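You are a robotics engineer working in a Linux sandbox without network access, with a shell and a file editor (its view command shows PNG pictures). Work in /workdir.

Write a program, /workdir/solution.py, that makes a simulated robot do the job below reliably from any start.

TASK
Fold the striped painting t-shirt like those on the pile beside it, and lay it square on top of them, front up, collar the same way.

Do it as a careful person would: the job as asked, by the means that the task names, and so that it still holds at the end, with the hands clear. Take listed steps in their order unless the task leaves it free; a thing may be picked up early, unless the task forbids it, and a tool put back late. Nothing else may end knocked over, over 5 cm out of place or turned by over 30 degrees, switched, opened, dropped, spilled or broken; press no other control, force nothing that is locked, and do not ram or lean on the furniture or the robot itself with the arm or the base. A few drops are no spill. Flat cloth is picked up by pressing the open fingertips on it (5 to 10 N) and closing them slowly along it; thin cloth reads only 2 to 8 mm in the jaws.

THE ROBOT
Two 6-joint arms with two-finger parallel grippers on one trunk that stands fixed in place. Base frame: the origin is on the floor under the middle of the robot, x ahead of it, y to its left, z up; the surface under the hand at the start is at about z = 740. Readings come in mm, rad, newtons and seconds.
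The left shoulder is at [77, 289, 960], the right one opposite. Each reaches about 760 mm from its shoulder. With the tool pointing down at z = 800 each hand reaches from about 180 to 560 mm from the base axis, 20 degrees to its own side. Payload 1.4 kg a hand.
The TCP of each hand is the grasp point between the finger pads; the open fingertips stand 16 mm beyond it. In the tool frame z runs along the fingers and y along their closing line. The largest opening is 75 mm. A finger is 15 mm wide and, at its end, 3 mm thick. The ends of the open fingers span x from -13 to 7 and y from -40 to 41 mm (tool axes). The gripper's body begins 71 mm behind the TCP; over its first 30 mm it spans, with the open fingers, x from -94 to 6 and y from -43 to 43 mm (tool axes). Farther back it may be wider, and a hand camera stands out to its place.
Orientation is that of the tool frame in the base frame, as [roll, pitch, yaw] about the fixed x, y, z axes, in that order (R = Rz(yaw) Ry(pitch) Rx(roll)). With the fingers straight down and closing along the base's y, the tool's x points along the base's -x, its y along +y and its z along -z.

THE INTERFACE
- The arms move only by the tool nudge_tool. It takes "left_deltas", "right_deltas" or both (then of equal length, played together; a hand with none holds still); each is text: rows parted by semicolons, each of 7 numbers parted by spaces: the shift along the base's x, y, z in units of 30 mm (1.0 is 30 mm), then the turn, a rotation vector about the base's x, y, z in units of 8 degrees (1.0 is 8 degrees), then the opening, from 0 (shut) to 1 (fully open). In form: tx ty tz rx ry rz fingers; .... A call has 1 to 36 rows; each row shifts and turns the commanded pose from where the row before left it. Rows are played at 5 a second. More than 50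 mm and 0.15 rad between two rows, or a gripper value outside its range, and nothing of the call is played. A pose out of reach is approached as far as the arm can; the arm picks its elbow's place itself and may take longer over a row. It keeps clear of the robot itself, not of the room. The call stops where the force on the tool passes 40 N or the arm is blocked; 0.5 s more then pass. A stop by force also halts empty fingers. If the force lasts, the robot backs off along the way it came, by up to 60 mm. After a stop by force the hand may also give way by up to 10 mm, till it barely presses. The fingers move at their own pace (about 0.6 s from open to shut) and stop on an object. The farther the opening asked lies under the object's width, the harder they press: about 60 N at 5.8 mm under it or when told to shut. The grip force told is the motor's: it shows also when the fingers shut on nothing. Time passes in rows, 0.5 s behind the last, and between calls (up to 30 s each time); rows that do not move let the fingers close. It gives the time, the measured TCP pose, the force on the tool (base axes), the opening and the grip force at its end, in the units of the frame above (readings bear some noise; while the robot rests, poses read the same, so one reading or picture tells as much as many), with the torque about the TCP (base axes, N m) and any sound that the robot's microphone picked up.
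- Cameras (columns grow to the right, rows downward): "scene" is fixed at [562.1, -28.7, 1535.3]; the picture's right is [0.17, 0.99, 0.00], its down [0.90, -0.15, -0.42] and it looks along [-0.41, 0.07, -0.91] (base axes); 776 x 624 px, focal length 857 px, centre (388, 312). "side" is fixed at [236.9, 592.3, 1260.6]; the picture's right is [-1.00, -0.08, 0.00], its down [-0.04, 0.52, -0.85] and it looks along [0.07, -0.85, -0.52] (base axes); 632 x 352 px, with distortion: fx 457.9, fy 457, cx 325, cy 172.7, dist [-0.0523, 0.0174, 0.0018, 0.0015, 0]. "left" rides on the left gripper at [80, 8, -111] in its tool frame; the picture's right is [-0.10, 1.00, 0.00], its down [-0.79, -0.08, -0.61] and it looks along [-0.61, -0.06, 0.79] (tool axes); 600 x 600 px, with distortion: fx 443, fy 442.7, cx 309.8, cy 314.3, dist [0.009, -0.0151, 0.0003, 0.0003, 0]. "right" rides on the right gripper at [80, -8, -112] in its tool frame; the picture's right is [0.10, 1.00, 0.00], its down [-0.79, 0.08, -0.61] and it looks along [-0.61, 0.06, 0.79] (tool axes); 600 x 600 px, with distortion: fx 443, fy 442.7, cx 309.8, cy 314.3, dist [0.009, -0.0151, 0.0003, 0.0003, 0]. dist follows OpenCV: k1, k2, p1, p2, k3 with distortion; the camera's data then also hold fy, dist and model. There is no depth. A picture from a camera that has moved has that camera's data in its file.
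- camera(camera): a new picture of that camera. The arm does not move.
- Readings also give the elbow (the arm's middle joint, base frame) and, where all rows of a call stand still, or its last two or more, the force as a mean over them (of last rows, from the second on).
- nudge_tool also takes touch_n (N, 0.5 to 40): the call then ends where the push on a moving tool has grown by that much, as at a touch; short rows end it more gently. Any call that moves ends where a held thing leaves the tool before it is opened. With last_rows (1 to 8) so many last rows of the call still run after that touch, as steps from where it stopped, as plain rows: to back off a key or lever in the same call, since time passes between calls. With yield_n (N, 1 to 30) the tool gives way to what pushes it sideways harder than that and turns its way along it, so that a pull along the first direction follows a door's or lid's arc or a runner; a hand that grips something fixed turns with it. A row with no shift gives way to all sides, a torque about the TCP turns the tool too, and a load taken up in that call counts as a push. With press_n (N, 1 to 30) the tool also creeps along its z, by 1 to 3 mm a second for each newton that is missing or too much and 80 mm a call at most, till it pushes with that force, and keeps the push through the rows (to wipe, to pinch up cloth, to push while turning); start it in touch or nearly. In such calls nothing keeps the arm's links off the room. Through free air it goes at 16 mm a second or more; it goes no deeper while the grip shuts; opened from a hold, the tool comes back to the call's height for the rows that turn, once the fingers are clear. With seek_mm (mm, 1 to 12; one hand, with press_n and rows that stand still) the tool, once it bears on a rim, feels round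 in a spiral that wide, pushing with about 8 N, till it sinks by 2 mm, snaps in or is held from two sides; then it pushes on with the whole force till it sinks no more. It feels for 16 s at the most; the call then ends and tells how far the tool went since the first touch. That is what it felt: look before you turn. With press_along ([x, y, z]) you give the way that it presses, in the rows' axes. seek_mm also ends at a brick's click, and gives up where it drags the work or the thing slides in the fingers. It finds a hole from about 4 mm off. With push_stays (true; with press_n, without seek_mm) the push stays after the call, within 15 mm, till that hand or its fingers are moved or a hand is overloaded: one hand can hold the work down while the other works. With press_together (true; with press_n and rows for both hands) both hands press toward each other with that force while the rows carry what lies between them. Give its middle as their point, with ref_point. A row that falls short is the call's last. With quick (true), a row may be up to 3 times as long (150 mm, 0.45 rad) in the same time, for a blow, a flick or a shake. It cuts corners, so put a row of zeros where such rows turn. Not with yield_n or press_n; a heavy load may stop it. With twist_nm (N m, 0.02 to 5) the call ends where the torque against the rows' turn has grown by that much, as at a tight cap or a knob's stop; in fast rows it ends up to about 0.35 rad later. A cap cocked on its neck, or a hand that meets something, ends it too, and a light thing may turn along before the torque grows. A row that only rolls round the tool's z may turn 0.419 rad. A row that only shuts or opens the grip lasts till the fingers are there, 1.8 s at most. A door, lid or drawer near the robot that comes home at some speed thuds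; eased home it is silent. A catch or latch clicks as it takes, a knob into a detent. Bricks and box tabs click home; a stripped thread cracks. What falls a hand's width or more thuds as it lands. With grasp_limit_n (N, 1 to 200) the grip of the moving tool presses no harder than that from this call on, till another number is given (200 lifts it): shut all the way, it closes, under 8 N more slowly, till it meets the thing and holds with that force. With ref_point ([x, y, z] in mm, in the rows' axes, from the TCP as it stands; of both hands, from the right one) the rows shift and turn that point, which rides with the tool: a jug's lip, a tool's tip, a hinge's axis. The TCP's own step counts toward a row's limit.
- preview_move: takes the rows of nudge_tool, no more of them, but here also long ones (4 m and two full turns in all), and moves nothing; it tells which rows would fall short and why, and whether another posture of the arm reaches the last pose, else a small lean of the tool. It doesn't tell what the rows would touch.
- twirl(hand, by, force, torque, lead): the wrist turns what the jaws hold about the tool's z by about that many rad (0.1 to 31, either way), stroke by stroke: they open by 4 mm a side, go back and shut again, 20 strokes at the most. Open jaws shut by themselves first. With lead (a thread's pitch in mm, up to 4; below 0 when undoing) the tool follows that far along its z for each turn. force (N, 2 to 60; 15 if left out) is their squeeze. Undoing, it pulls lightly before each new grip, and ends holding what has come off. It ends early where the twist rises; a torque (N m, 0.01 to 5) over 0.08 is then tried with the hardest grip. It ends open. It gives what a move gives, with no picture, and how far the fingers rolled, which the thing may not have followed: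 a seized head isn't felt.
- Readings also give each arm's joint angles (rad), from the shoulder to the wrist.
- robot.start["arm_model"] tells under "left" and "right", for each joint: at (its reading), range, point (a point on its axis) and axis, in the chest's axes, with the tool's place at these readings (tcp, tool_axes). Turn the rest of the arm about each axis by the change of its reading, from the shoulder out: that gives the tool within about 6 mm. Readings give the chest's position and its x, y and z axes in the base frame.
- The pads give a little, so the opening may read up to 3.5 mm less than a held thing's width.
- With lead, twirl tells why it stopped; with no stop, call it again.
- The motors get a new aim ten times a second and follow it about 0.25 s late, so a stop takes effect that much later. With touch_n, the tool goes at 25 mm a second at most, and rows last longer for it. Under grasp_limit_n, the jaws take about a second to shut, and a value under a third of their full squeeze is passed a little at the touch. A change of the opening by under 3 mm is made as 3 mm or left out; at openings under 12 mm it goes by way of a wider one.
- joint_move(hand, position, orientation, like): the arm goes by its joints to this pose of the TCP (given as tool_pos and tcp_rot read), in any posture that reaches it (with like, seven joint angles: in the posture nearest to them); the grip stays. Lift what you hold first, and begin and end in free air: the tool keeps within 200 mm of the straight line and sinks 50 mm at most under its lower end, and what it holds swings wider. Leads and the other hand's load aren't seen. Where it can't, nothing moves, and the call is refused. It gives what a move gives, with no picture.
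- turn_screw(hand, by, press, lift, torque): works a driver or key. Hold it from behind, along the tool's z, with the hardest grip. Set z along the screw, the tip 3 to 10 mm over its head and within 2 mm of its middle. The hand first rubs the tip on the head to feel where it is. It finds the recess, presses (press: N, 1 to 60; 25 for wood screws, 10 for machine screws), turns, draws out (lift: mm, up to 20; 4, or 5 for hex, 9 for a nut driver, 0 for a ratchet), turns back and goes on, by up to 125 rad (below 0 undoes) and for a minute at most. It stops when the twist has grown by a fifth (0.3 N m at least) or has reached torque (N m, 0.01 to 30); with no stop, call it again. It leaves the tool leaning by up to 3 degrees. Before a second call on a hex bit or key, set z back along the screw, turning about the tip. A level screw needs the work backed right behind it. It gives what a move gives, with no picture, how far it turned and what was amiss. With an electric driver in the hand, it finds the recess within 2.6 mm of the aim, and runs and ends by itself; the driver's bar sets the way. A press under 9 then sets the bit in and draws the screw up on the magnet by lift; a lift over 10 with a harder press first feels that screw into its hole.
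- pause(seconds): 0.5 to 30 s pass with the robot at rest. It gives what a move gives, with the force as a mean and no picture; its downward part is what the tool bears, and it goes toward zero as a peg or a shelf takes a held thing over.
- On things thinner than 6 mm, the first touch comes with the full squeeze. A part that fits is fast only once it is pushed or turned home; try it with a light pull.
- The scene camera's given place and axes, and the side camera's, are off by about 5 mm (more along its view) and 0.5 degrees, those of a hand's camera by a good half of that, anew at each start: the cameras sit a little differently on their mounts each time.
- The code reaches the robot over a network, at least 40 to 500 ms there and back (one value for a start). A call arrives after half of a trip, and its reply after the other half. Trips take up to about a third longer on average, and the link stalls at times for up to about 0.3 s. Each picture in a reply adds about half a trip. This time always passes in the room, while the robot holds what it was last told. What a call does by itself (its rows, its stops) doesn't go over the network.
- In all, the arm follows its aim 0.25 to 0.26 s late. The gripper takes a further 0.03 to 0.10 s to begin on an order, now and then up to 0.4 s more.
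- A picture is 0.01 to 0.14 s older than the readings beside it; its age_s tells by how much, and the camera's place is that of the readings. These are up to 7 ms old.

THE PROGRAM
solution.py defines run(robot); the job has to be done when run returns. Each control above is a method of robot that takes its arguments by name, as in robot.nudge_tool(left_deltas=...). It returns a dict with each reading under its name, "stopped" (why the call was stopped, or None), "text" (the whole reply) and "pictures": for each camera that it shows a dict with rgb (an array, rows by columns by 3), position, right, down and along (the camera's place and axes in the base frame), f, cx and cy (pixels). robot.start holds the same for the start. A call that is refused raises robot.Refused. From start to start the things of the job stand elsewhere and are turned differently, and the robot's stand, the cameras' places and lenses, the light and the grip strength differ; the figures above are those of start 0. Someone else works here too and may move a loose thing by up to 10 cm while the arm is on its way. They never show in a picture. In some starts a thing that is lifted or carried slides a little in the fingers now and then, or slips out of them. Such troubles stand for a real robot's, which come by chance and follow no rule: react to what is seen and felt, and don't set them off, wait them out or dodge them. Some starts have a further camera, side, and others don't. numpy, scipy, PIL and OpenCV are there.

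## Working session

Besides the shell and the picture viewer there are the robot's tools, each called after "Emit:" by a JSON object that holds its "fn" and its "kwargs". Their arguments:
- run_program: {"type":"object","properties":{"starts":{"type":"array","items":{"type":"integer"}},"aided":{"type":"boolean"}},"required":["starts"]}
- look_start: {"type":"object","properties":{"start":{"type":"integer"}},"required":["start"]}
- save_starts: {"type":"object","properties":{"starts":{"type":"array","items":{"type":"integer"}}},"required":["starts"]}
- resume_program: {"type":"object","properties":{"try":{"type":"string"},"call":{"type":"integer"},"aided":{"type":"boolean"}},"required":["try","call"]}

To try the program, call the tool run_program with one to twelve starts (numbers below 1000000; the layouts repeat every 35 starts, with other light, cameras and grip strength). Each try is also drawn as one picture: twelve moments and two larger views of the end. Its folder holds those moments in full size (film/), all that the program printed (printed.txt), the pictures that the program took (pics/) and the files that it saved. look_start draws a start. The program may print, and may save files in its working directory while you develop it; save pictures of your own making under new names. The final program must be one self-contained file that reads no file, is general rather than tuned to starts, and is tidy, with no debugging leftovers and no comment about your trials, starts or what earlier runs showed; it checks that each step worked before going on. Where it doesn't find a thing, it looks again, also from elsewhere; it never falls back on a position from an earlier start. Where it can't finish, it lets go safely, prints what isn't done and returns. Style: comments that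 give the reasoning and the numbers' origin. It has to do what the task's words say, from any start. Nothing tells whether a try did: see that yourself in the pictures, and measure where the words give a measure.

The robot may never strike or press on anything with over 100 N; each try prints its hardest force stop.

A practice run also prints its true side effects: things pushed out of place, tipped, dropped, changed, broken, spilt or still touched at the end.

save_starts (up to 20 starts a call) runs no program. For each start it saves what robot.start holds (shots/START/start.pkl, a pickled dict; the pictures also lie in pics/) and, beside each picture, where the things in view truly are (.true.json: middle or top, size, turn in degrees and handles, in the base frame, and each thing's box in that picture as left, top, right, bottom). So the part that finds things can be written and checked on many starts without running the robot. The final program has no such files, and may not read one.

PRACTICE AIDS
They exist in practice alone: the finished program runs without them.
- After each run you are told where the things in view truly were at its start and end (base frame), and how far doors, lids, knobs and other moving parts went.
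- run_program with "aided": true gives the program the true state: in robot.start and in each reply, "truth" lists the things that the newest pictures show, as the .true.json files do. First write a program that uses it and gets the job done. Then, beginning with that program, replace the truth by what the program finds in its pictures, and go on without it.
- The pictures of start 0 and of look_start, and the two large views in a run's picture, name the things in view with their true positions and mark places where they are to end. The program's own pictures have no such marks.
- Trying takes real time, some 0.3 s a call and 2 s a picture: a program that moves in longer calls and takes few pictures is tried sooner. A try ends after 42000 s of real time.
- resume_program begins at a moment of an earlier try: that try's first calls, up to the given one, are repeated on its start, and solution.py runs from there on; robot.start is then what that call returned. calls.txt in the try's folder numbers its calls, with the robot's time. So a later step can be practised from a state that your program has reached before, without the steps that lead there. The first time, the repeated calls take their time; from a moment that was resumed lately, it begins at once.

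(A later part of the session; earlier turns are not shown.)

```bash
cd /workdir; sed -n 1,330p dev/f12.py
```

```text
DRY = globals().get('DRY', False); LIGHT = True                                         #DEV
NTOP, TRUTH = [0], {}                                                                   #DEV
def note(reply):                                                                        #DEV
    for t in reply.get('truth') or []:                                                  #DEV
        if isinstance(t, dict): TRUTH[t['name'] + ('' if 'corners' in t else ' up' if t['centre'][2] > 760 else ' low')] = t   #DEV
    return reply                                                                        #DEV
def truth(tag):                                                                         #DEV
    for n, t in sorted(TRUTH.items()):                                                  #DEV
        if 'shirt' in n: log('    TRUTH', tag, n[-4:], *[np.array(t[k]).ravel().round() for k in ('centre', 'yaw', 'tilt', 'own_corners', 'neck', 'top_z') if k in t])   #DEV
    TRUTH.clear()                                                                       #DEV
def pics(arms, *cs):                                                                    #DEV
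    if LIGHT: return                                                                    #DEV
    for c in cs:                                                                        #DEV
        try: note(arms.robot.camera(camera=c))                                          #DEV
        except arms.robot.Refused: pass                                                 #DEV
def savetop(arms, views, z, name, region=None):                                         #DEV
    W = np.array([v.from_above(cv2.erode(np.float32(v.marks != 0), disc(3)) + .002, arms.errors, z) for v in views])   #DEV
    W = W / np.array([1 + (np.linalg.norm(GRID - v.camera(arms.errors)[0][:2], axis=2) / 200) ** 6 for v in views])   #DEV
    im = (np.array([v.from_above(v.rgb, arms.errors, z) for v in views]) * W[..., None]).sum(0) / (W.sum(0)[..., None] + 1e-12)   #DEV
    im = cv2.resize(np.uint8(np.clip(im, 0, 255)), None, fx=2, fy=2, interpolation=cv2.INTER_CUBIC)   #DEV
    if region is not None: cv2.drawContours(im, [2 * c for c in cv2.findContours(region, 0, 1)[0]], -1, (0, 255, 0), 1)   #DEV
    NTOP[0] += 1; cv2.imwrite('top%02d_%s.png' % (NTOP[0], name), im[::-1, ::-1, ::-1])   #DEV
    pickle.dump((arms.errors, [(v.hand, v.tcp, v.axes) for v in views]), open('top%02d.pkl' % NTOP[0], 'wb'))   #DEV
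FAKE = {}                                                                               #DEV
# --------------------------------------------------------------------------------------
# Looking
# --------------------------------------------------------------------------------------

def pair(middle, z, angle, span):
    """Places for both hands, the left one on the side that the angle points to."""
    return at(middle + np.outer([0.5, -0.5], span * heading(angle)), z)


def snap(arms, hands=(LEFT, RIGHT)):
    """A new view from each of these hands."""
    pictures = [arms.robot.camera(camera=HANDS[k])["pictures"][HANDS[k]] for k in hands]
    return [View(k, picture, *arms.measured(), arms.widths()[k])
            for k, picture in zip(hands, pictures)]


def look(arms, middle, angle, span, gaps):
    """Views from both sides of a place, from 260 mm up, where the two cameras together
    cover a whole shirt. The fingers hide a part of each, and another part with another gap."""
    tips, views = pair(middle, TABLE + 260, angle + 90, span), []
    for gap in gaps:
        arms.move(aim(tips, np.add([-90, 90], angle), 0, 0, gap, 0), tag='look')
        views += snap(arms)
    return views


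def look_down(arms, places):
    """Views from the right hand alone, the only one that reaches over the pile. At this
    height it does not reach beyond x = 400."""
    arms.move(aim([360, 240, 1000], -45, 0, 0, hand=LEFT), tag='aside')
    views = []
    for x, y in places:
        arms.move(aim([min(x, 400), y, 1045], 90, -20, 0, OPEN, hand=RIGHT), tag='see pile')
        views += snap(arms, [RIGHT])
    return views


def find_shirt(arms):
    """The flat shirt's pose, and the views that show it. Its outline also calibrates the
    hands, so it is seen in postures like those of the work: each hand once far out."""
    for middle in ([410, 30], [410, 130], [380, -80]):
        views = look(arms, middle, 0, 410, [OPEN])
        pose = search(table_map(views, arms.errors, TABLE + 2), SHIRT, range(-180, 180, 6))
        arms.move(aim([[540, 210, 880], [350, 60, 900]], [-45, 30], [15, 20], 0), tag='cal')
        views += snap(arms)
        arms.move(aim([[400, 190, 950], [400, -130, 950]], [-20, 20], 0, 0),
                  aim([[390, 10, 900], [520, -130, 880]], [-45, 45], [25, 15], 0), tag='cal')
        views += snap(arms)
        if DRY: return TRUE.copy(), views                                               #DEV
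        # The second fit starts near the answer, and so is not led off by other edges.
        pose, errors = fit_shirt(views, *fit_shirt(views, pose, arms.errors))
        seen, alike = agreement(table_map(views, errors, TABLE + 2), filled(placed(SHIRT, pose)))
        log('    SHIRT', pose, 'agree %.2f %.2f' % (seen, alike), np.degrees(errors[:, :6]).ravel()); truth('shirt')   #DEV
        if seen > 0.5 and alike > 0.88:
            arms.errors = errors
            savetop(arms, views, TABLE + 2, 'cal', filled(placed(SHIRT, pose)))          #DEV
            return pose, views
    raise Trouble("no shirt lies flat on the table")


def find_pile(arms, shirt, expected=None):
    """The pile as (x, y, angle of its collar, length, width). Shirt is the region of the map
    to leave out, or None once it lies on the pile. The pile is looked for where it is
    expected, then ever farther round."""
    tours = [[(370, -300), (370, -470)], [(300, -570), (400, -390), (400, -180)]]
    z, size = PILE_RIM, np.array([228.0, 188.0])      # half the shirt's length, by 188
    if expected is not None:
        tours.insert(0, expected[:2] + [(20, 0), (20, -70)])
        size = expected[3:]
    if shirt is None:
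        # With the new shirt on top the outline is widest higher up, and looks a little larger.
        z, size, shirt = PILE_TOP, size + [8, 20], np.zeros(GRID.shape[:2], np.uint8)
    views = []
    for tour in tours:
        views += look_down(arms, tour)
        if DRY: return FAKE['pile'].copy()                                              #DEV
        marks = table_map(views, arms.errors, z) * (1 - cv2.dilate(shirt, disc(9)))
        pose = search(marks, FOLDED * size, range(0, 180, 6))
        # The outline is nearly the same all four ways round, but the collar's end is plain.
        ways = pose[2] + np.arange(4) * 90
        end = [(68, -55), (90, -55), (90, 55), (68, 55)]
        blue = np.array([striped(views, arms.errors, z, placed(end, np.r_[pose[:2], way]))
                         for way in ways])
        way = (ways[(blue - np.roll(blue, 2)).argmin()] + 180) % 360 - 180
        pose = search(marks, FOLDED * size, way + np.arange(-12, 13, 4))
        pile = fit_pile(views, arms.errors, np.r_[pose, size], z)
        seen, alike = agreement(marks, filled(placed(FOLDED * pile[3:], pile)))
        log('    PILE', pile, 'meant', expected, 'agree %.2f %.2f stripes' % (seen, alike), (blue * 1000).round()); truth('pile'); savetop(arms, views, z + 10, 'pile', filled(placed(FOLDED * pile[3:], pile)))   #DEV
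        if seen > 0.55 and alike > 0.75:
            return pile if expected is None else np.r_[pile[:3], expected[3:]]
    raise Trouble("the pile is not to be seen on the right")


def survey(arms, frame, pile):
    """The shape of the partly folded shirt, which was laid down at the frame."""
    for shift in ([0, 0], [-30, -70], [-30, 70]):
        views = look(arms, placed((-135, 145), frame) + shift, frame[2], 470, [0, OPEN])
        marks = table_map(views, arms.errors, TABLE + 7)
        marks[filled(placed(FOLDED * (pile[3:] + 24), pile)) > 0] = -1
        region = cloth_region(marks, placed((-70, 170), frame))
        if DRY: region = filled(placed(np.array(FAKE['shape'], float), frame))           #DEV
        seen, _ = agreement(marks, region)
        pics(arms, 'scene', 'side'); savetop(arms, views, TABLE + 10, 'shape', region); log('    seen %.2f area %.0f' % (seen, region.sum() * CELL ** 2)); truth('shape')   #DEV
        if DRY: seen = 1                                                                 #DEV
        # Even as a strip it covers more than 400 by 150 mm, and it keeps its length of 445.
        if seen > 0.9 and region.sum() * CELL ** 2 > 400 * 150:
            shape = Shape(region, frame[2])
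            s = shape; log('    SHAPE angle %.1f' % s.angle, 'ends', s.ends, 'corners', s.corners(0).ravel(), s.corners(1).ravel(), 'widths', s.widths())   #DEV
            if abs(np.ptp(shape.ends) - 445) < 45:
                return shape
    raise Trouble("the shirt does not lie as it should")


def find_hem(arms, pile, expected):
    """The far corner of the dragged strip's hem, in the pile's axes. Only the right hand
    sees it, past the cloth that it holds. Unless bare table shows beside the corner, the
    corner is hidden, and what is expected of it is returned."""
    views = snap(arms, [RIGHT])
    marks = table_map(views, arms.errors, TABLE + 7)
    region = cloth_region(marks, placed(expected + [-40, 45], pile))
    savetop(arms, views, TABLE + 7, 'hem', region); truth('hem')                         #DEV
    along, across = local(GRID[region > 0], pile).T
    end = along[abs(across + 45) < 30].max(initial=0)
    far = across[abs(along - end + 35) < 15].min(initial=0)
    beside = marks[filled(placed([(end - back, far - out) for back, out in
                                  ((20, 5), (50, 5), (50, 15), (20, 15))], pile)) > 0]
    log('    HEM end %.0f expected %.0f swing %.0f beside %.2f' % (end, expected[0], far - expected[1], beside.mean()))   #DEV
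    seen = abs(end - expected[0]) < 50 and beside.sum() < -0.7 * beside.size
    return np.array([end, far]) if seen else expected


# --------------------------------------------------------------------------------------
# Handling cloth
# --------------------------------------------------------------------------------------

def pinch(arms, spots, angles, gap, force, via, check, shift=0, least=1.5):
    """Both hands press on the cloth at the spots and close, moving by the shift as they do.
    Check gets the views from just above and returns the spots, corrected; so does this. A
    grip thinner than least has too few layers, and is tried again, wider and harder."""
    shift = shift + np.zeros((2, 2))
    stages = ((spots, TABLE + 36, 0), (spots, TABLE, force), (spots + shift, TABLE, force))
    states = np.array([aim(at(xy, z), *angles, gap, -push * UP)[0] for xy, z, push in stages])
    angles = arms.ease(states, tied=False)[1, :, ANGLES]
    log('    pinch', spots.ravel(), angles.ravel())                                      #DEV
    # A pitched finger stands on an edge of its end, and a pressing arm draws in by 5 mm.
    lean = np.sin(np.radians(angles[:, 1]))
    z = TABLE + 1 + np.maximum(7 * lean, -16 * lean)
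    lead = (5 - 14 * np.maximum(lean, 0))[:, None] * unit(spots - BASES[:, :2])
    arms.move(via, aim(at(spots + lead, z + 36), *angles.T, gap), tag='hover')
    spots = check(snap(arms))
    hands, ends = np.array([LEFT, RIGHT]), spots + shift
    for more in (0, 2, 4):
        xy, low = (spots + lead)[hands], z[hands]
        again = [aim(at(xy, low + 2), push=0, hand=hands, rows=2),
                 aim(at(xy, low + 12), gap=gap + 3 * more, hand=hands, rows=3)] if more else []
        # The push is asked for only after a slow touch: a fast one peaks at over 40 N.
        arms.move(*again, aim(at(xy, low + 12), *angles[hands].T, hand=hands),
                  aim(at(xy, low), push=-UP, hand=hands, rows=3),
                  aim(push=-(force + more) * UP, hand=hands, rows=4), aim(),
                  aim(at((ends + lead)[hands], low), gap=0, hand=hands, rows=6), aim(), tag='pinch')
        pics(arms, 'left', 'right'); log('    GRIP', arms.widths(), 'lag', (spots + shift - arms.pose()[0][:, :2]).ravel())   #DEV
        # Friction may have held a hand back from where it was to close.
        ends = ends + 1.3 * np.clip(spots + shift - arms.pose()[0][:, :2], -15, 15)
        hands = np.flatnonzero(arms.widths() < least)
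        if not len(hands):
            break
    if arms.widths().min() < 1:
        raise Trouble("the fingers got no hold of the shirt")
    arms.holding = True
    return spots


def pinch_edge(arms, shape, near, inward, angles, force, via, depth=12, extra=0, least=1.5):
    """A grip on the very edge, which leaves no curl: one finger stands on the table outside
    it and sweeps it against the other, which stays on the cloth. For that the hand goes
    inward by nearly half its gap, and by the extra that it lags. Returns the grips."""
    gap, sweep = 44, 18
    inward = inward + np.zeros((2, 2))
    spots = np.array([shape.edge(*line) for line in zip(near, inward)]) + depth * inward
    log('    edge moved', ((spots - near) * inward).sum(1) - depth)                       #DEV

    def check(views):
        log('    HOVER agree %.2f %.2f' % agreement(table_map(views, arms.errors, TABLE + 5), shape.region))   #DEV
        if DRY: return spots                                                             #DEV
        if agreement(table_map(views, arms.errors, TABLE + 5), shape.region)[1] < 0.75:
            raise Trouble("the shirt has been moved")
        return spots

    shift = (sweep + np.reshape(extra, (-1, 1))) * inward
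    return pinch(arms, spots, angles, gap, force, via, check, shift, least) + sweep * inward


def release(arms, sweep=(0, 0)):
    """Open a little, so that the fingers miss the table, slip off the cloth and rise."""
    arms.holding = False
    pics(arms, 'scene', 'left', 'right')                                                 #DEV
    tips = arms.state[:, XYZ] + at(sweep, 0)
    arms.move(aim(gap=28), aim(tips, step=14), aim(tips + 70 * UP), tag='release')


def let_go(arms):
    """From anywhere: set down what is held, open, and rise clear of the things. Whatever
    stops one of these moves, the others are still tried."""
    tips = arms.state[:, XYZ] + 8 * UP
    if arms.holding:
        tips[:, 2] = np.minimum(tips[:, 2], PILE_TOP + 40)
    arms.holding = False
    lifted = at(tips, np.maximum(tips[:, 2], PILE_TOP + 100))
    for goal in (aim(tips, push=0, step=25, rows=2), aim(gap=40, rows=2), aim(lifted, step=25)):
        with contextlib.suppress(Trouble, arms.robot.Refused):
            arms.move(goal, tag='let go')


def slide_shirt(arms, pose, shift, inner):
    """Draw the flat shirt along under the open fingers, held as near the hem as the table
    allows. Friction holds the soft arms back by a twentieth of the way."""
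    lines = [placed([(a, side) for a in range(28, 300, 4)], pose) for side in (135, -135)]
    spots = np.array([line[np.argmax(line[:, 0] + shift[0] > inner)] for line in lines])
    ends, low = spots + 1.05 * shift, TABLE + 7
    log('    SLIDE', shift, spots.ravel())                                               #DEV
    arms.move(aim(at(spots + [40, 0], 860), [-10, 10], -20, 0, 50), aim(at(spots, low + 20)),
              aim(at(spots, low), push=-5 * UP, rows=3), aim(), aim(at(ends, low), step=10), aim(),
              aim(at(ends, low + 20), push=0, rows=3), aim(at(ends + [70, 0], 880)), tag='slide')
    if DRY: TRUE[:2] += shift                                                            #DEV


def lay_down(length, drag):
    """(way, height) of the hands that lay a hanging cloth flat. It hangs as a chain whose
    pull is the friction (0.5) of the part that lies, and is dragged a little to stay taut."""
    part = np.array([0.06, 0.15, 0.26, 0.38, 0.5, 0.66])
    pull, hanging = 0.5 * part * length, (1 - part) * length
    way = part * length + pull * np.arcsinh(hanging / pull) + drag * np.minimum(1, 2 * part)
    return zip(way, np.hypot(hanging, pull) - pull)


def trail(length, lift):
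    """How far the end of a dragged strip trails the hands that hold it at the lift. It
    hangs as that chain does, with a friction of 0.6; its stiffness adds 32 mm."""
    hanging = np.arange(50, length - 5)
    pull = 0.6 * (length - hanging)
    return np.interp(lift, np.hypot(hanging, pull) - pull,
                     length - hanging + pull * np.arcsinh(hanging / pull)) + 32


# --------------------------------------------------------------------------------------
# Moving the pile
# --------------------------------------------------------------------------------------

TURN_Y = -205.0       # the pile is turned here, as far right as the left hand reaches it
# The fingertips push on the lower shirt, which bears the rest: at half its height, and
# 11 mm inside its outline, since the rounded edge gives no hold.
PILE_FOOT, PILE_INSET = TABLE + 11, 11.0


def skim(arms, legs):
    """Go close above the table, in legs of one or more goals. The arms sag by anything up to
    a centimetre, while the tips have only 6 mm each way between digging into the table and
    riding over the lower shirt. So each leg is raised by what the readings show the last
    one to lack. Returns how far a further one would be raised."""
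    lift = np.zeros((2, 10))
    for goals in legs:
        arms.move(*[(goal + lift, step, rows) for goal, step, rows in goals], tag='skim')
        log('    SKIM want', goals[-1][0][:, 2], 'lift', lift[:, 2], 'tips', arms.pose()[0].ravel())    #DEV
        lack = np.nan_to_num(goals[-1][0][:, 2] - arms.pose()[0][:, 2])
        lift[:, 2] = np.clip(lift[:, 2] + lack, -8, 14)
    return lift[:, 2]


def push_pile(arms, pile, goal):
    """The right hand pushes the pile sideways with both fingers, whose tips lead. Their
    face is 7 mm from the TCP."""
    way = np.sign(goal[1] - pile[1])

    def spot(pose, room, z, **more):
        tip = placed((3, -way * (pile[4] / 2 - PILE_INSET + 7 + room)), pose)
        return aim(at(tip, z), pose[2] - 90 * way, hand=RIGHT, **more)

    arms.move(spot(pile, 45, 900, pitch=0, roll=0, gap=OPEN), spot(pile, 40, 810, pitch=-15),
              spot(pile, 40, PILE_FOOT + 5, rows=3), tag='to push')
    poses = np.linspace(pile, goal, 2 + int(abs(goal[1] - pile[1]) / 50))
    lift = skim(arms, [[spot(pile, 20, PILE_FOOT + 5, step=10)]]
                + [[spot(pose, 0, PILE_FOOT, step=18)] for pose in poses])[RIGHT]
    arms.move(spot(goal, 35, PILE_FOOT + lift + 12, step=20), spot(goal, 45, 880), tag='pushed')
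    FAKE['pile'] = np.array(goal)                                                        #DEV


def carry_pile(arms, poses, squeeze):
    """Both hands clamp the pile by its sides and slide it through the poses. The left wrist
    cannot turn the upright side of its fingers to the pile. Their other sides slope by 30
    degrees, so that hand leans further than that, for its tips to lead."""
    def sides(pose, room, z, squeeze=0, **more):
        left, right = pose[4] / 2 - PILE_INSET + room + np.array([3, 7])
        push = np.outer([-squeeze, squeeze], at(heading(pose[2] + 90), 0))
        return aim(at(placed([(0, left), (0, -right)], pose), z),
                   pose[2] - np.array([172, 90]), [0, -12], [40, 0], [0, OPEN], push, **more)

    first, last = poses[0], poses[-1]
    # A pose every 6 degrees keeps the hands on their circle round the pile's middle.
    between = [a + (b - a) * part for a, b in zip(poses, poses[1:])
               for part in np.linspace(0, 1, 2 + int(abs(b - a)[2] / 6))[1:]]
    arms.move(sides(first, 52, 900), sides(first, 38, 810), sides(first, 38, PILE_FOOT + 5, rows=3),
              tag='to clamp')
    # Under the squeeze the left hand is apt to ride up and the right one to sag.
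    foot = PILE_FOOT + np.array([-2, 1])
    closing = [[sides(first, 19, PILE_FOOT + 5, step=10)], [sides(first, 0, foot, step=10)],
               [sides(first, 0, foot, squeeze, rows=3)]]
```

```bash
cd /workdir; sed -n 331,640p dev/f12.py; cat dev/h5.py
```

```text
    sliding = [[sides(pose, 0, foot, squeeze, step=14) for pose in leg]
               for leg in np.array_split(between, 1 + len(between) // 6)]
    foot = foot + skim(arms, closing + sliding)
    # The pile's friction holds the soft arms back; the readings tell by how much.
    lag = at(arms.state[:, XYZ] - arms.pose()[0], 0)
    arms.move(aim(arms.state[:, XYZ] + lag, rows=2), aim(), tag='lag')
    pics(arms, 'scene', 'side'); truth('turned')                                         #DEV
    arms.move(sides(last, 0, foot, rows=3), sides(last, 34, foot + 3, step=12),
              sides(last, 42, 810), sides(last, 52, 890), tag='unclamp')
    FAKE['pile'] = np.array(last)                                                        #DEV


# --------------------------------------------------------------------------------------
# The job
# --------------------------------------------------------------------------------------

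class Job:
    """The steps in their order. Each looks for itself, so that it can be tried again."""

    def __init__(self, robot):
        self.arms = Arms(robot)
        self.pile = None      # where the pile was last seen
        self.home = None      # where it stood before it was moved
        self.frame = None     # where the first fold is laid: (x, y) at the collar, and angle
        self.strip = None     # the shirt's shape with both sides folded in
        self.region = None    # the map's cells that it takes, while it lies beside the pile
        self.inner = None     # the least x at which fingers press on the table
        self.squeeze = 4.0    # the force of the next clamp on the pile

    def attempt(self, step, tries=3):
        """Try a step till it works, letting go after each failure. A picture that lacks
        what is measured in it is such a failure too."""
        for _ in range(tries):
            try:
                return step()
            except (Trouble, self.arms.robot.Refused, ValueError, IndexError) as trouble:
                log('TROUBLE', step.__name__, repr(trouble)); pics(self.arms, 'scene', 'side', 'left', 'right')   #DEV
                reason = str(trouble)
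                let_go(self.arms)
        raise Trouble(reason)

    def grips(self, pose):
        """Two points of the right fold line, near the hem and near the shoulder. The fold
        comes to lie a few millimetres outside them."""
        return placed([(30, 4 - self.pile[4] / 2), (385, 11 - self.pile[4] / 2)], pose)

    def place_shirt(self):
        """Find both things, and slide the shirt till the hands reach its right fold line."""
        for _ in range(3):
            pose, views = find_shirt(self.arms)
            self.pile = find_pile(self.arms, filled(placed(SHIRT, pose)), self.pile)
            pile = placed(FOLDED * self.pile[3:], self.pile)
            if self.frame is None:
                # The table is taken to end 45 mm short of the nearest thing on it. The near
                # sleeve will reach 300 mm from the fold. Below x = 218 a hand would meet the
                # platform. The fold is laid askew, which brings its collar nearer.
                edge = min(placed(SHIRT, pose)[:, 0].min(), pile[:, 0].min()) - 45
                self.inner = max(218, edge + 20)
                self.frame = np.array([max(540, edge + 318), 0, -13])
            shifts = np.moveaxis(np.mgrid[-140:141:4, -140:141:4], 0, -1).reshape(-1, 2)
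            near, far = (grip + shifts - BASES[RIGHT, :2] for grip in self.grips(pose))
            room = placed(SHIRT, pose)[:, 1].min() + shifts[:, 1] - pile[:, 1].max()
            # The right hand presses well up to 570 mm out. The left wrist must stay 80 mm
            # short of the right arm's plane, where that elbow is, and within its own reach.
            beyond = dot(near, heading(angle_of(far) + 90).T)[:, 0]
            near_x, near_y = (near + BASES[RIGHT, :2]).T
            lack = np.maximum([np.hypot(*far.T) - 570, 3 * (80 - beyond), -160 - near_y,
                               5 * (self.inner - near_x), 5 * (15 - room)], 0)
            # Cloth follows well toward the hem; sideways it is more apt to ruck.
            shift = shifts[((lack ** 2).sum(0) + shifts ** 2 @ [0.02, 0.4]).argmin()]
            log('    PLACE', shift, 'lack', lack[:, (shifts == shift).all(1)].ravel())   #DEV
            if np.hypot(*shift) < 28:       # so little the hands make up for by leaning
                return pose, views
            slide_shirt(self.arms, pose, shift, self.inner)
        raise Trouble("the shirt stays out of reach")

    def fold_first_side(self):
        """Lift the shirt by its right fold line, turn it a quarter, and lay it down away
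        from the robot. It then lies face down, collar to the right, that side folded in."""
        arms = self.arms
        pose, views = self.place_shirt()

        def check(close_views):
            if DRY: return self.grips(pose)                                              #DEV
            found, errors = fit_shirt(views + close_views, pose, arms.errors)
            marks = table_map(close_views, errors, TABLE + 2)
            log('    HOVER', found, 'agree %.2f %.2f' % agreement(marks, filled(placed(SHIRT, found))))   #DEV
            if agreement(marks, filled(placed(SHIRT, found)))[1] < 0.8:
                raise Trouble("the shirt has been moved")
            arms.errors = errors
            return self.grips(found)

        # Front and back together read 3 mm; with the front alone the shirt would shear.
        spots, yaw = self.grips(pose), pose[2] + np.array([-12, 10])
        via = aim(at(spots + [[30, 70], [0, -50]], 850), yaw, 0, 0, 46)
        middle = pinch(arms, spots, (yaw, 0, 0), 46, 9, via, check, least=2.4).mean(0)
        span, first_yaw = np.hypot(*(spots[0] - spots[1])) + 2, arms.state[:, 3]

        def hold(middle, z, turned=1, pitch=0, **more):
            """The fold held taut, turned by this part of the quarter. High up, the wrists
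            follow the turn only partly, and lean."""
            angle = (pose[2] + 180) * (1 - turned) + (self.frame[2] + 90) * turned
            last_yaw = np.array([-100, -73] if turned == 1 and z < 900 else [-80, -45])
            return aim(pair(middle, z, angle, span), first_yaw * (1 - turned) + last_yaw * turned,
                       pitch, 16 * (z > 1000), push=0, step=38, **more)

        def short_of_fold(way):
            return placed((-way, span / 2), self.frame)

        # The body hangs 240 mm from the grips, which take up 23 mm, and the sleeve 340 mm.
        # Lifted clear, the sleeve swings to the near side and touches down first.
        body = HALF_SHIRT[0][1] + self.pile[4] / 2 - 23
        laying = [hold(short_of_fold(290 - way), TABLE + z)
                  for way, z in lay_down(body, 285 - body)]
        arms.move(hold(middle, 785, 0, None, rows=2), hold(middle + [0, 50], 850, 0.2),
                  hold((middle + [380, 90]) / 2, 910, 0.42),
                  hold(short_of_fold(150) - [20, 90], 970, 0.68),
                  hold(short_of_fold(302), TABLE + 345), hold(short_of_fold(327), TABLE + 352),
                  aim(), hold(short_of_fold(290), TABLE + body + 12), *laying,
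                  hold(short_of_fold(0), TABLE + 22), tag='R1')
        release(arms)
        FAKE['shape'] = [(23, 386), (23, -40), (-120, -62), (-315, 47), (-262, 140), (-229, 125), (-229, 386)]   #DEV

    def fold_second_side(self):
        """Fold the near side over by its hem corner and its cuff, to the pile's width."""
        arms = self.arms
        shape = survey(arms, self.frame, self.pile)
        # With one side in, the hem is about 250 mm wide instead of 332.
        if shape.widths()[-1] > 295:
            raise Trouble("the first side does not stay folded")
        (near, end), (far, _) = shape.corners(1)
        outermost = shape.points @ [-1, -0.25]      # slanted, to pick the cuff's upper corner
        cuff = shape.points[outermost > outermost.max() - 3].mean(0)
        edges = np.array([(near, end - 13), cuff])
        # The strip is made 5 mm narrower than the pile: it spreads when it is folded in half.
        flaps = np.array([far, shape.sides(cuff[1])[1]]) - edges[:, 0] - self.pile[4] + [4, 6]
        edges, yaw = edges @ shape.axes, shape.angle + np.array([-90, 90])
        log('    edges', edges.ravel(), 'flaps', flaps)                                   #DEV
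        via = aim(at(edges + 30 * shape.across, 860), yaw, 0, 0, 44)
        grips = pinch_edge(arms, shape, edges, shape.across, (yaw, 0, 0), 7, via)
        # An edge travels twice its flap; the grips are 34 mm in, before and after. The arch
        # is flatter than a half circle, so that it does not lift the rest.
        ways = np.maximum(2 * flaps - 68, 10)
        arch = ((0.03, 0.13), (0.25, 0.31), (0.5, 0.36), (0.78, 0.23), (1, 0))
        # A sleeve that lies turned toward the hem would pull a pleat into the shoulder. So
        # the cuff is brought to 108 mm from the collar's tips, as it is on the flat shirt.
        travel = np.c_[ways, [0, np.clip(shape.ends[0] + 108 - cuff[1], -45, 0)]] @ shape.axes
        arms.move(*[aim(at(grips + part * travel, TABLE + np.array([14, 18]) + rise * ways),
                        push=0, step=25) for part, rise in arch], tag='S3')
        release(arms)
        FAKE['shape'] = [(23, 386), (23, -40), (-69, -64), (-161, -40), (-161, 386)]     #DEV
        self.strip = survey(arms, self.frame, self.pile)
        if self.strip.widths().max() > self.pile[4] + 40:
            raise Trouble("the second side does not stay folded")

    def carry(self, poses):
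        """Slide the pile with both hands. The joints' friction takes an unknown part of the
        squeeze, so each further clamp is firmer. Above 6 N it would tilt the light pile."""
        self.pile = poses[-1]
        carry_pile(self.arms, poses, self.squeeze)
        self.squeeze = min(self.squeeze + 0.8, 6)

    def push(self, y, angle):
        """Push the pile straight to this y."""
        pile, self.pile = self.pile, np.r_[self.pile[0], y, angle, self.pile[3:]]
        push_pile(self.arms, pile, self.pile)

    def bring_pile(self, strip):
        """Set the pile in line with the strip, collar to collar, with 26 mm between them
        for the fingers."""
        arms, self.region = self.arms, strip.region
        middle = strip.sides(strip.ends.mean()).mean()
        goal = np.r_[[middle, strip.ends[0] - 26 - self.pile[3] / 2] @ strip.axes,
                     strip.angle + 90, self.pile[3:]]
        for left in range(6)[::-1]:
            pile = self.pile = find_pile(arms, self.region, self.pile)
            if self.home is None:
                self.home = pile
            # The fold goes by where the pile is seen, so it may be a little off the goal.
            off = abs(np.r_[strip.axes @ (pile - goal)[:2], pile[2] - goal[2]])
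            log('    OFF', strip.axes @ (pile - goal)[:2], pile[2] - goal[2])             #DEV
            if (off < np.multiply([10, 14, 3], 1 if left > 1 else 1.8)).all():
                return
            if pile[1] < TURN_Y - 35:
                self.push(TURN_Y, pile[2])
            else:
                clear = goal - np.r_[36 * strip.along, 0, 0, 0]    # room for its corners to swing
                self.carry([pile, clear, goal] if off[2] > 15 else [pile, goal])
        raise Trouble("the pile could not be set in line with the shirt")

    def fold_onto_pile(self):
        """Drag the strip by its shoulders till the hem lies on the pile's collar end, then
        bring the shoulders back over it. That makes the last fold in place, front up."""
        arms = self.arms
        strip, self.strip = self.strip or survey(arms, self.frame, self.pile), None
        self.bring_pile(strip)
        pile = self.pile
        # Each corner is taken along its diagonal, and only just: a deep bite leaves a crease.
        # The right hand, stretched far out, lags more and must keep off the collar's tip.
        corners = strip.corners(0)
        corners[:, 1] = corners[:, 1].mean() + np.array([0, 4])
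        corners, yaw = corners @ strip.axes, np.array([-45, 42])
        angles = (strip.angle + yaw, [20, 8], 7)
        via = aim(at(corners + [[-30, 110], [0, 0]], 880), *angles, 44)
        grips = pinch_edge(arms, strip, corners, heading(strip.angle + yaw + 90).T, angles, 8, via,
                           depth=7, extra=[0, 6], least=1.75)
        middle, span = grips.mean(0), np.hypot(*(grips[0] - grips[1])) + 10
        aside = middle @ strip.across - strip.sides(strip.ends.mean()).mean()
        length = strip.ends[1] - middle @ strip.along
        skew = -np.diff(arms.pose()[0][:, :2] @ strip.along)[0]    # the left hand's, to the hem
        log('    S4 length %.0f span %.0f aside %.0f skew %.1f' % (length, span, aside, skew))   #DEV

        def hold(middle, z, slope, angle, yaw, pitch, roll=0, step=30, askew=0, **more):
            """The cloth leaves the hands at the slope: 0 is to the left, 90 is down."""
            run, drop = (skew + askew) * heading(slope)
            tips = pair(middle, z, angle + 180, span)
            tips += np.outer([0.5, -0.5], at(run * heading(angle + 90), -drop))
            return aim(tips, np.add(angle, yaw), pitch, roll, push=0, step=step, **more)

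        def over(way, z, slope, *angles, out=0, **more):
            """Over the pile, this far in from its collar end, and out from the robot. The
            upper half, 185 mm long, can go out only by turning about the fold."""
            return hold(placed((pile[3] / 2 - way, -aside - out), pile), PILE_TOP + z, slope,
                        pile[2] - 90, *angles, askew=-out * span / 185, **more)

        # Half way, the hem is still on the table, and shows how the strip is running.
        way, z = 105, 148
        arms.move(hold(middle, 785, 30, strip.angle, yaw, None, rows=2),
                  hold(middle - 12 * strip.along, 880, 50, strip.angle, yaw, [30, 12]),
                  over(0, z, 65, yaw, [45, 16]), over(way, z, 65, yaw, [55, 16], -5), tag='pull')
        expected = np.array([pile[3] / 2 - way + trail(length, PILE_TOP + z - TABLE),
                             -strip.widths()[-1] / 2])
        late, swing = find_hem(arms, pile, expected) - expected
        # The strip is stiff in its plane: one hand ahead by 1 mm swings the hem by 2 to 3 mm.
        skew += np.clip(0.45 * swing, -15, 15)
        # The hem is to end 17 mm inside the tips of the pile's collar.
        way, z = 17 + trail(length, 255) + 0.7 * late, 255
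        arms.move(over(135, 185, 65, yaw, [55, 16]), over(190, 240, 65, yaw, [55, 16], 0),
                  over(way, z, 65, yaw, [55, 16], step=22), tag='drag')
        pics(arms, 'scene', 'side', 'right'); truth('drag')                              #DEV
        # An arc about the pile's other end keeps the upper half taut; slack, it would kink.
        # It bows outward, so that the loose sleeve falls inside. The grips lie 55 to 60 mm
        # below the collar's tips, and end just above the layers.
        arms.move(over(238, 205, 90, yaw, [50, 15], out=8),
                  over(172, 182, 115, [-35, 42], [40, 15], -10, out=20),
                  over(127, 145, 135, [-20, 41], [30, 13], -22, out=22),
                  over(89, 100, 150, [-10, 40], [25, 12], -30, out=16),
                  over(59, 38, 170, [-10, 40], [20, 12], -30, out=1, step=22), tag='S4')
        self.region = None
        # Swept forward, the fingers lay the collar flat instead of leaving it standing.
        release(arms, 35 * heading(pile[2]))

    def check_stack(self):
        """See that the shirt keeps within the 25 mm allowed of the pile's edges."""
        arms, pile = self.arms, self.pile
        views = look_down(arms, pile[:2] + [(0, 50), (10, -25), (20, -100)])
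        if DRY: return                                                                   #DEV
        region = cloth_region(table_map(views, arms.errors, PILE_TOP + 18), pile[:2])
        points = local(GRID[region > 0], pile)
        pics(arms, 'scene', 'side'); truth('done')                                       #DEV
        log('    RESULT', points.min(0) + pile[3:] / 2, points.max(0) - pile[3:] / 2); savetop(arms, views, PILE_TOP + 20, 'done', filled(placed(FOLDED * pile[3:], pile)))   #DEV
        overhang = (abs(points) - pile[3:] / 2).max()
        if overhang > 25:
            raise Trouble("it stands out over the pile's edge by %.0f mm" % overhang)

    def return_pile(self):
        """Turn the pile back and push it to where it stood: if it can be, to within about
        half of the 50 mm and 30 degrees that are allowed."""
        arms, home = self.arms, self.home
        for left in range(6)[::-1]:
            pile = self.pile = find_pile(arms, self.region, self.pile)
            off, within_reach = abs(pile - home), pile[1] > TURN_Y - 35
            # A push squares the pile by itself, but does not mend its x.
            astray = (off[[0, 2]] > ([28, 16] if within_reach and left > 3 else [38, 22])).any()
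            if not astray and off[1] < 20:
                return
            if left and astray and within_reach:
                # Both ways of moving it drift outward, together by about a centimetre.
                self.carry([pile, np.r_[home[0] - 10, TURN_Y, home[2:]]])
            elif left:
                self.push(TURN_Y if astray else home[1], home[2])
        raise Trouble("it stays out of place")


def run(robot):
    if DRY: FAKE['pile'] = np.array([*PILE0[:2], 1, 227, 187.])                          #DEV
    log('VARIANT', {}); camera = robot.camera; robot.camera = lambda **k: note(camera(**k))   #DEV
    job = Job(robot)
    try:
        job.attempt(job.fold_first_side)
        job.attempt(job.fold_second_side)
        job.attempt(job.fold_onto_pile)
        job.attempt(job.check_stack, tries=1)
    except Trouble as trouble:
        log('FAILED', trouble)                                                           #DEV
        print("Not done: the shirt is not folded square on the pile (%s)." % trouble)
    if job.home is not None:
        try:
            job.attempt(job.return_pile, tries=2)
        except Trouble as trouble:
            log('FAILED', trouble)                                                       #DEV
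            print("Not done: the pile is not put back (%s)." % trouble)
import glob,re,numpy as np,sys,pickle
ns={}; exec(open('/workdir/dev/a4.py').read(),ns); globals().update({k:v for k,v in ns.items() if not k.startswith('__')})
num=lambda s:[float(x) for x in re.findall(r'-?\d+\.?\d*',s)]
NAMES=['tip','fing','f+','f-','b1','b2','b3','b4','motor','stalk','cam','wrist','knob','fore0','fore1','fore2','fore3','elbow','up1','up2']
def gaps(tcp,axes):
    points, joint_axes, slack = posture(tcp, axes)
    shoulder, elbow, fore, wrist = (points[..., k, :] for k in (1, 2, 3, 4))
    bulge = np.cross(unit(fore - elbow), joint_axes[..., 1, :])
    links = [wrist, wrist + 66 * joint_axes[..., 4, :], fore]
    links += [fore + k * ((elbow - fore) / 4 + 15 * bulge) for k in (1, 2, 3)]
    links += [elbow + k * (shoulder - elbow) / 4 for k in (0, 1, 2)]
    tool = tcp[..., None, :] + TOOL_BALLS[:, :3] @ np.swapaxes(axes, -1, -2)
    balls = np.concatenate([tool, np.stack(links, -2)], -2)
    d=np.linalg.norm(balls[0][:,None]-balls[1][None],axis=2)-RADII[:,None]-RADII
    i,j=np.unravel_index(d.argmin(),d.shape)
    return d.min(),NAMES[i],NAMES[j],balls,slack
if __name__=='__main__':
  rows=[]
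  for d in sorted(sum([glob.glob(p) for p in sys.argv[2:]],[])):
    L=open(d+'/log.txt').read().split('\n')
    for k,l in enumerate(L):
        if re.match(r'(\.\.|!!) (%s) '%sys.argv[1],l):
            j=k+1
            while L[j].startswith('['): j+=1
            if not L[j].strip().startswith('off'): continue
            st=np.array(num(l.split('end')[1])).reshape(2,6); o=num(L[j]); ax=tool_axes(st[:,3:]); tcp=st[:,:3]+np.reshape(o[:6],(2,3))-16*ax[...,2]
            g=gaps(tcp,ax); le=re.findall(r'(\w+) forearm leant.*?(\d+) N',' '.join(L[k:j]))
            rows.append((g[0],d[5:8],d[-3:],g[1],g[2],'model',num(l)[3],'FL',o[6:9],'FR',o[9:12],le or ''))
  for r in sorted(rows)[:int(22)]: print('%.0f'%r[0],*r[1:])
  print('...',len(rows)); [print('%.0f'%r[0],*r[1:]) for r in sorted(rows)[22:] if r[-1]]
```

```bash
cd /workdir; grep -l "leant" runs/02[0-3]_*/log.txt | head -30; grep -h -o "\[[A-Za-z0-9 ]*\] rows [0-9]* t=[0-9.]* .*leant.*" runs/02[0-3]_*/log.txt | cut -c1-260; echo; grep -l "leant" runs/021_*/* 2>/dev/null | head; ls runs | tail -5; ls runs/023_start287
```

```text
runs/022_start302/log.txt
runs/022_start320/log.txt
runs/023_start238/log.txt
runs/023_start284/log.txt
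runs/023_start287/log.txt
runs/023_start302/log.txt
[turn] rows 24 t=140.8 real 33  ['the left forearm leant on something, up to 8 N']
[pinch] rows 17 t=62.2 real 220  ['the left forearm leant on something, up to 7 N']
[S4] rows 15 t=204.7 real 178  ['the right forearm leant on something, up to 4 N']
[drag] rows 1 t=168.6 real 83  ['the right forearm leant on something, up to 4 N']
[drag] rows 9 t=256.1 real 143  ['the left forearm leant on something, up to 4 N']
[skim] rows 6 t=146.8 real 11  ['the left forearm leant on something, up to 10 N']
[drag] rows 9 t=182.2 real 114  ['the left forearm leant on something, up to 5 N']
[S4] rows 16 t=187.1 real 318  ['the right forearm leant on something, up to 5 N']

023_start287
023_start302
023_start316
023_start319
023_start323
calls.txt
film
film.png
log.txt
pics
printed.txt
solution.py
top01.pkl
top01_cal.png
top02.pkl
top02_pile.png
top03.pkl
top03_cal.png
top04.pkl
top04_pile.png
top05.pkl
top05_shape.png
top06.pkl
top06_shape.png
top07.pkl
top07_pile.png
top08.pkl
top08_pile.png
top09.pkl
top09_pile.png
top10.pkl
top10_pile.png
top11.pkl
top11_pile.png
top12.pkl
top12_hem.png
top13.pkl
top13_done.png
top14.pkl
top14_pile.png
top15.pkl
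top15_pile.png
top16.pkl
top16_pile.png
```

```bash
cd /workdir; cat dev/dry3.py
```

```text
"""Kinematic dry run of solution.py (v3): no cloth, perfect arms."""
import sys,os,pickle,json,glob,time,numpy as np
sys.path.insert(0,'/workdir/dev'); from tv3 import truth
from scipy.spatial.transform import Rotation as Rot
PY={}
for sid in map(int,sys.argv[1].split(',')):
    os.makedirs(f'/tmp/dry/start{sid}',exist_ok=True); os.chdir(f'/tmp/dry/start{sid}')
    if os.path.exists('log.txt'): os.remove('log.txt')
    tp,pile=truth(sid)
    ns={'DRY':True,'TRUE':tp,'PILE0':pile['centre'] if pile else [380,-475]}; exec(open('/workdir/solution.py').read(),ns); ns['savetop']=lambda *a,**k:None
    class R:
        Refused=KeyError
        def __init__(s): s.start=pickle.load(open(f'/workdir/shots/{sid%35}/start.pkl','rb')); s.r=dict(s.start)
        def nudge_tool(s,**k):
            for h in ('left','right'):
                if h+'_deltas' not in k: continue
                p=np.array(s.r[h+'_tool_pos']);Q=Rot.from_euler('xyz',s.r[h+'_tcp_rot']); rows=k[h+'_deltas'].split(';')
                for row in rows:
                    x=np.array(row.split(),float); p=p+30*x[:3];Q=Rot.from_rotvec(np.radians(8*x[3:6]))*Q
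                    assert np.linalg.norm(x[:3])*30<=50 and np.linalg.norm(np.radians(8*x[3:6]))<=.15 and 0<=x[6]<=1
                s.r[h+'_tool_pos']=p;s.r[h+'_tcp_rot']=Q.as_euler('xyz');s.r[h+'_width']=max(4,75*x[6])
            s.r['time_s']+=0.2*len(rows)+0.8; s.r['text']=''; s.r['stopped']=None; return dict(s.r)
        def preview_move(s,**k): return {'text':''}
        def camera(s,camera): s.r['time_s']+=.3; return {'pictures':s.start['pictures']}
    t=time.process_time(); r=R(); ns['run'](r); print(sid,'time',round(r.r['time_s']),'cpu',round(time.process_time()-t,1)); sys.stdout.flush(); os.system("grep -E '%s' log.txt | head -60"%(sys.argv[2] if len(sys.argv)>2 else '!!|FAILED'))
```

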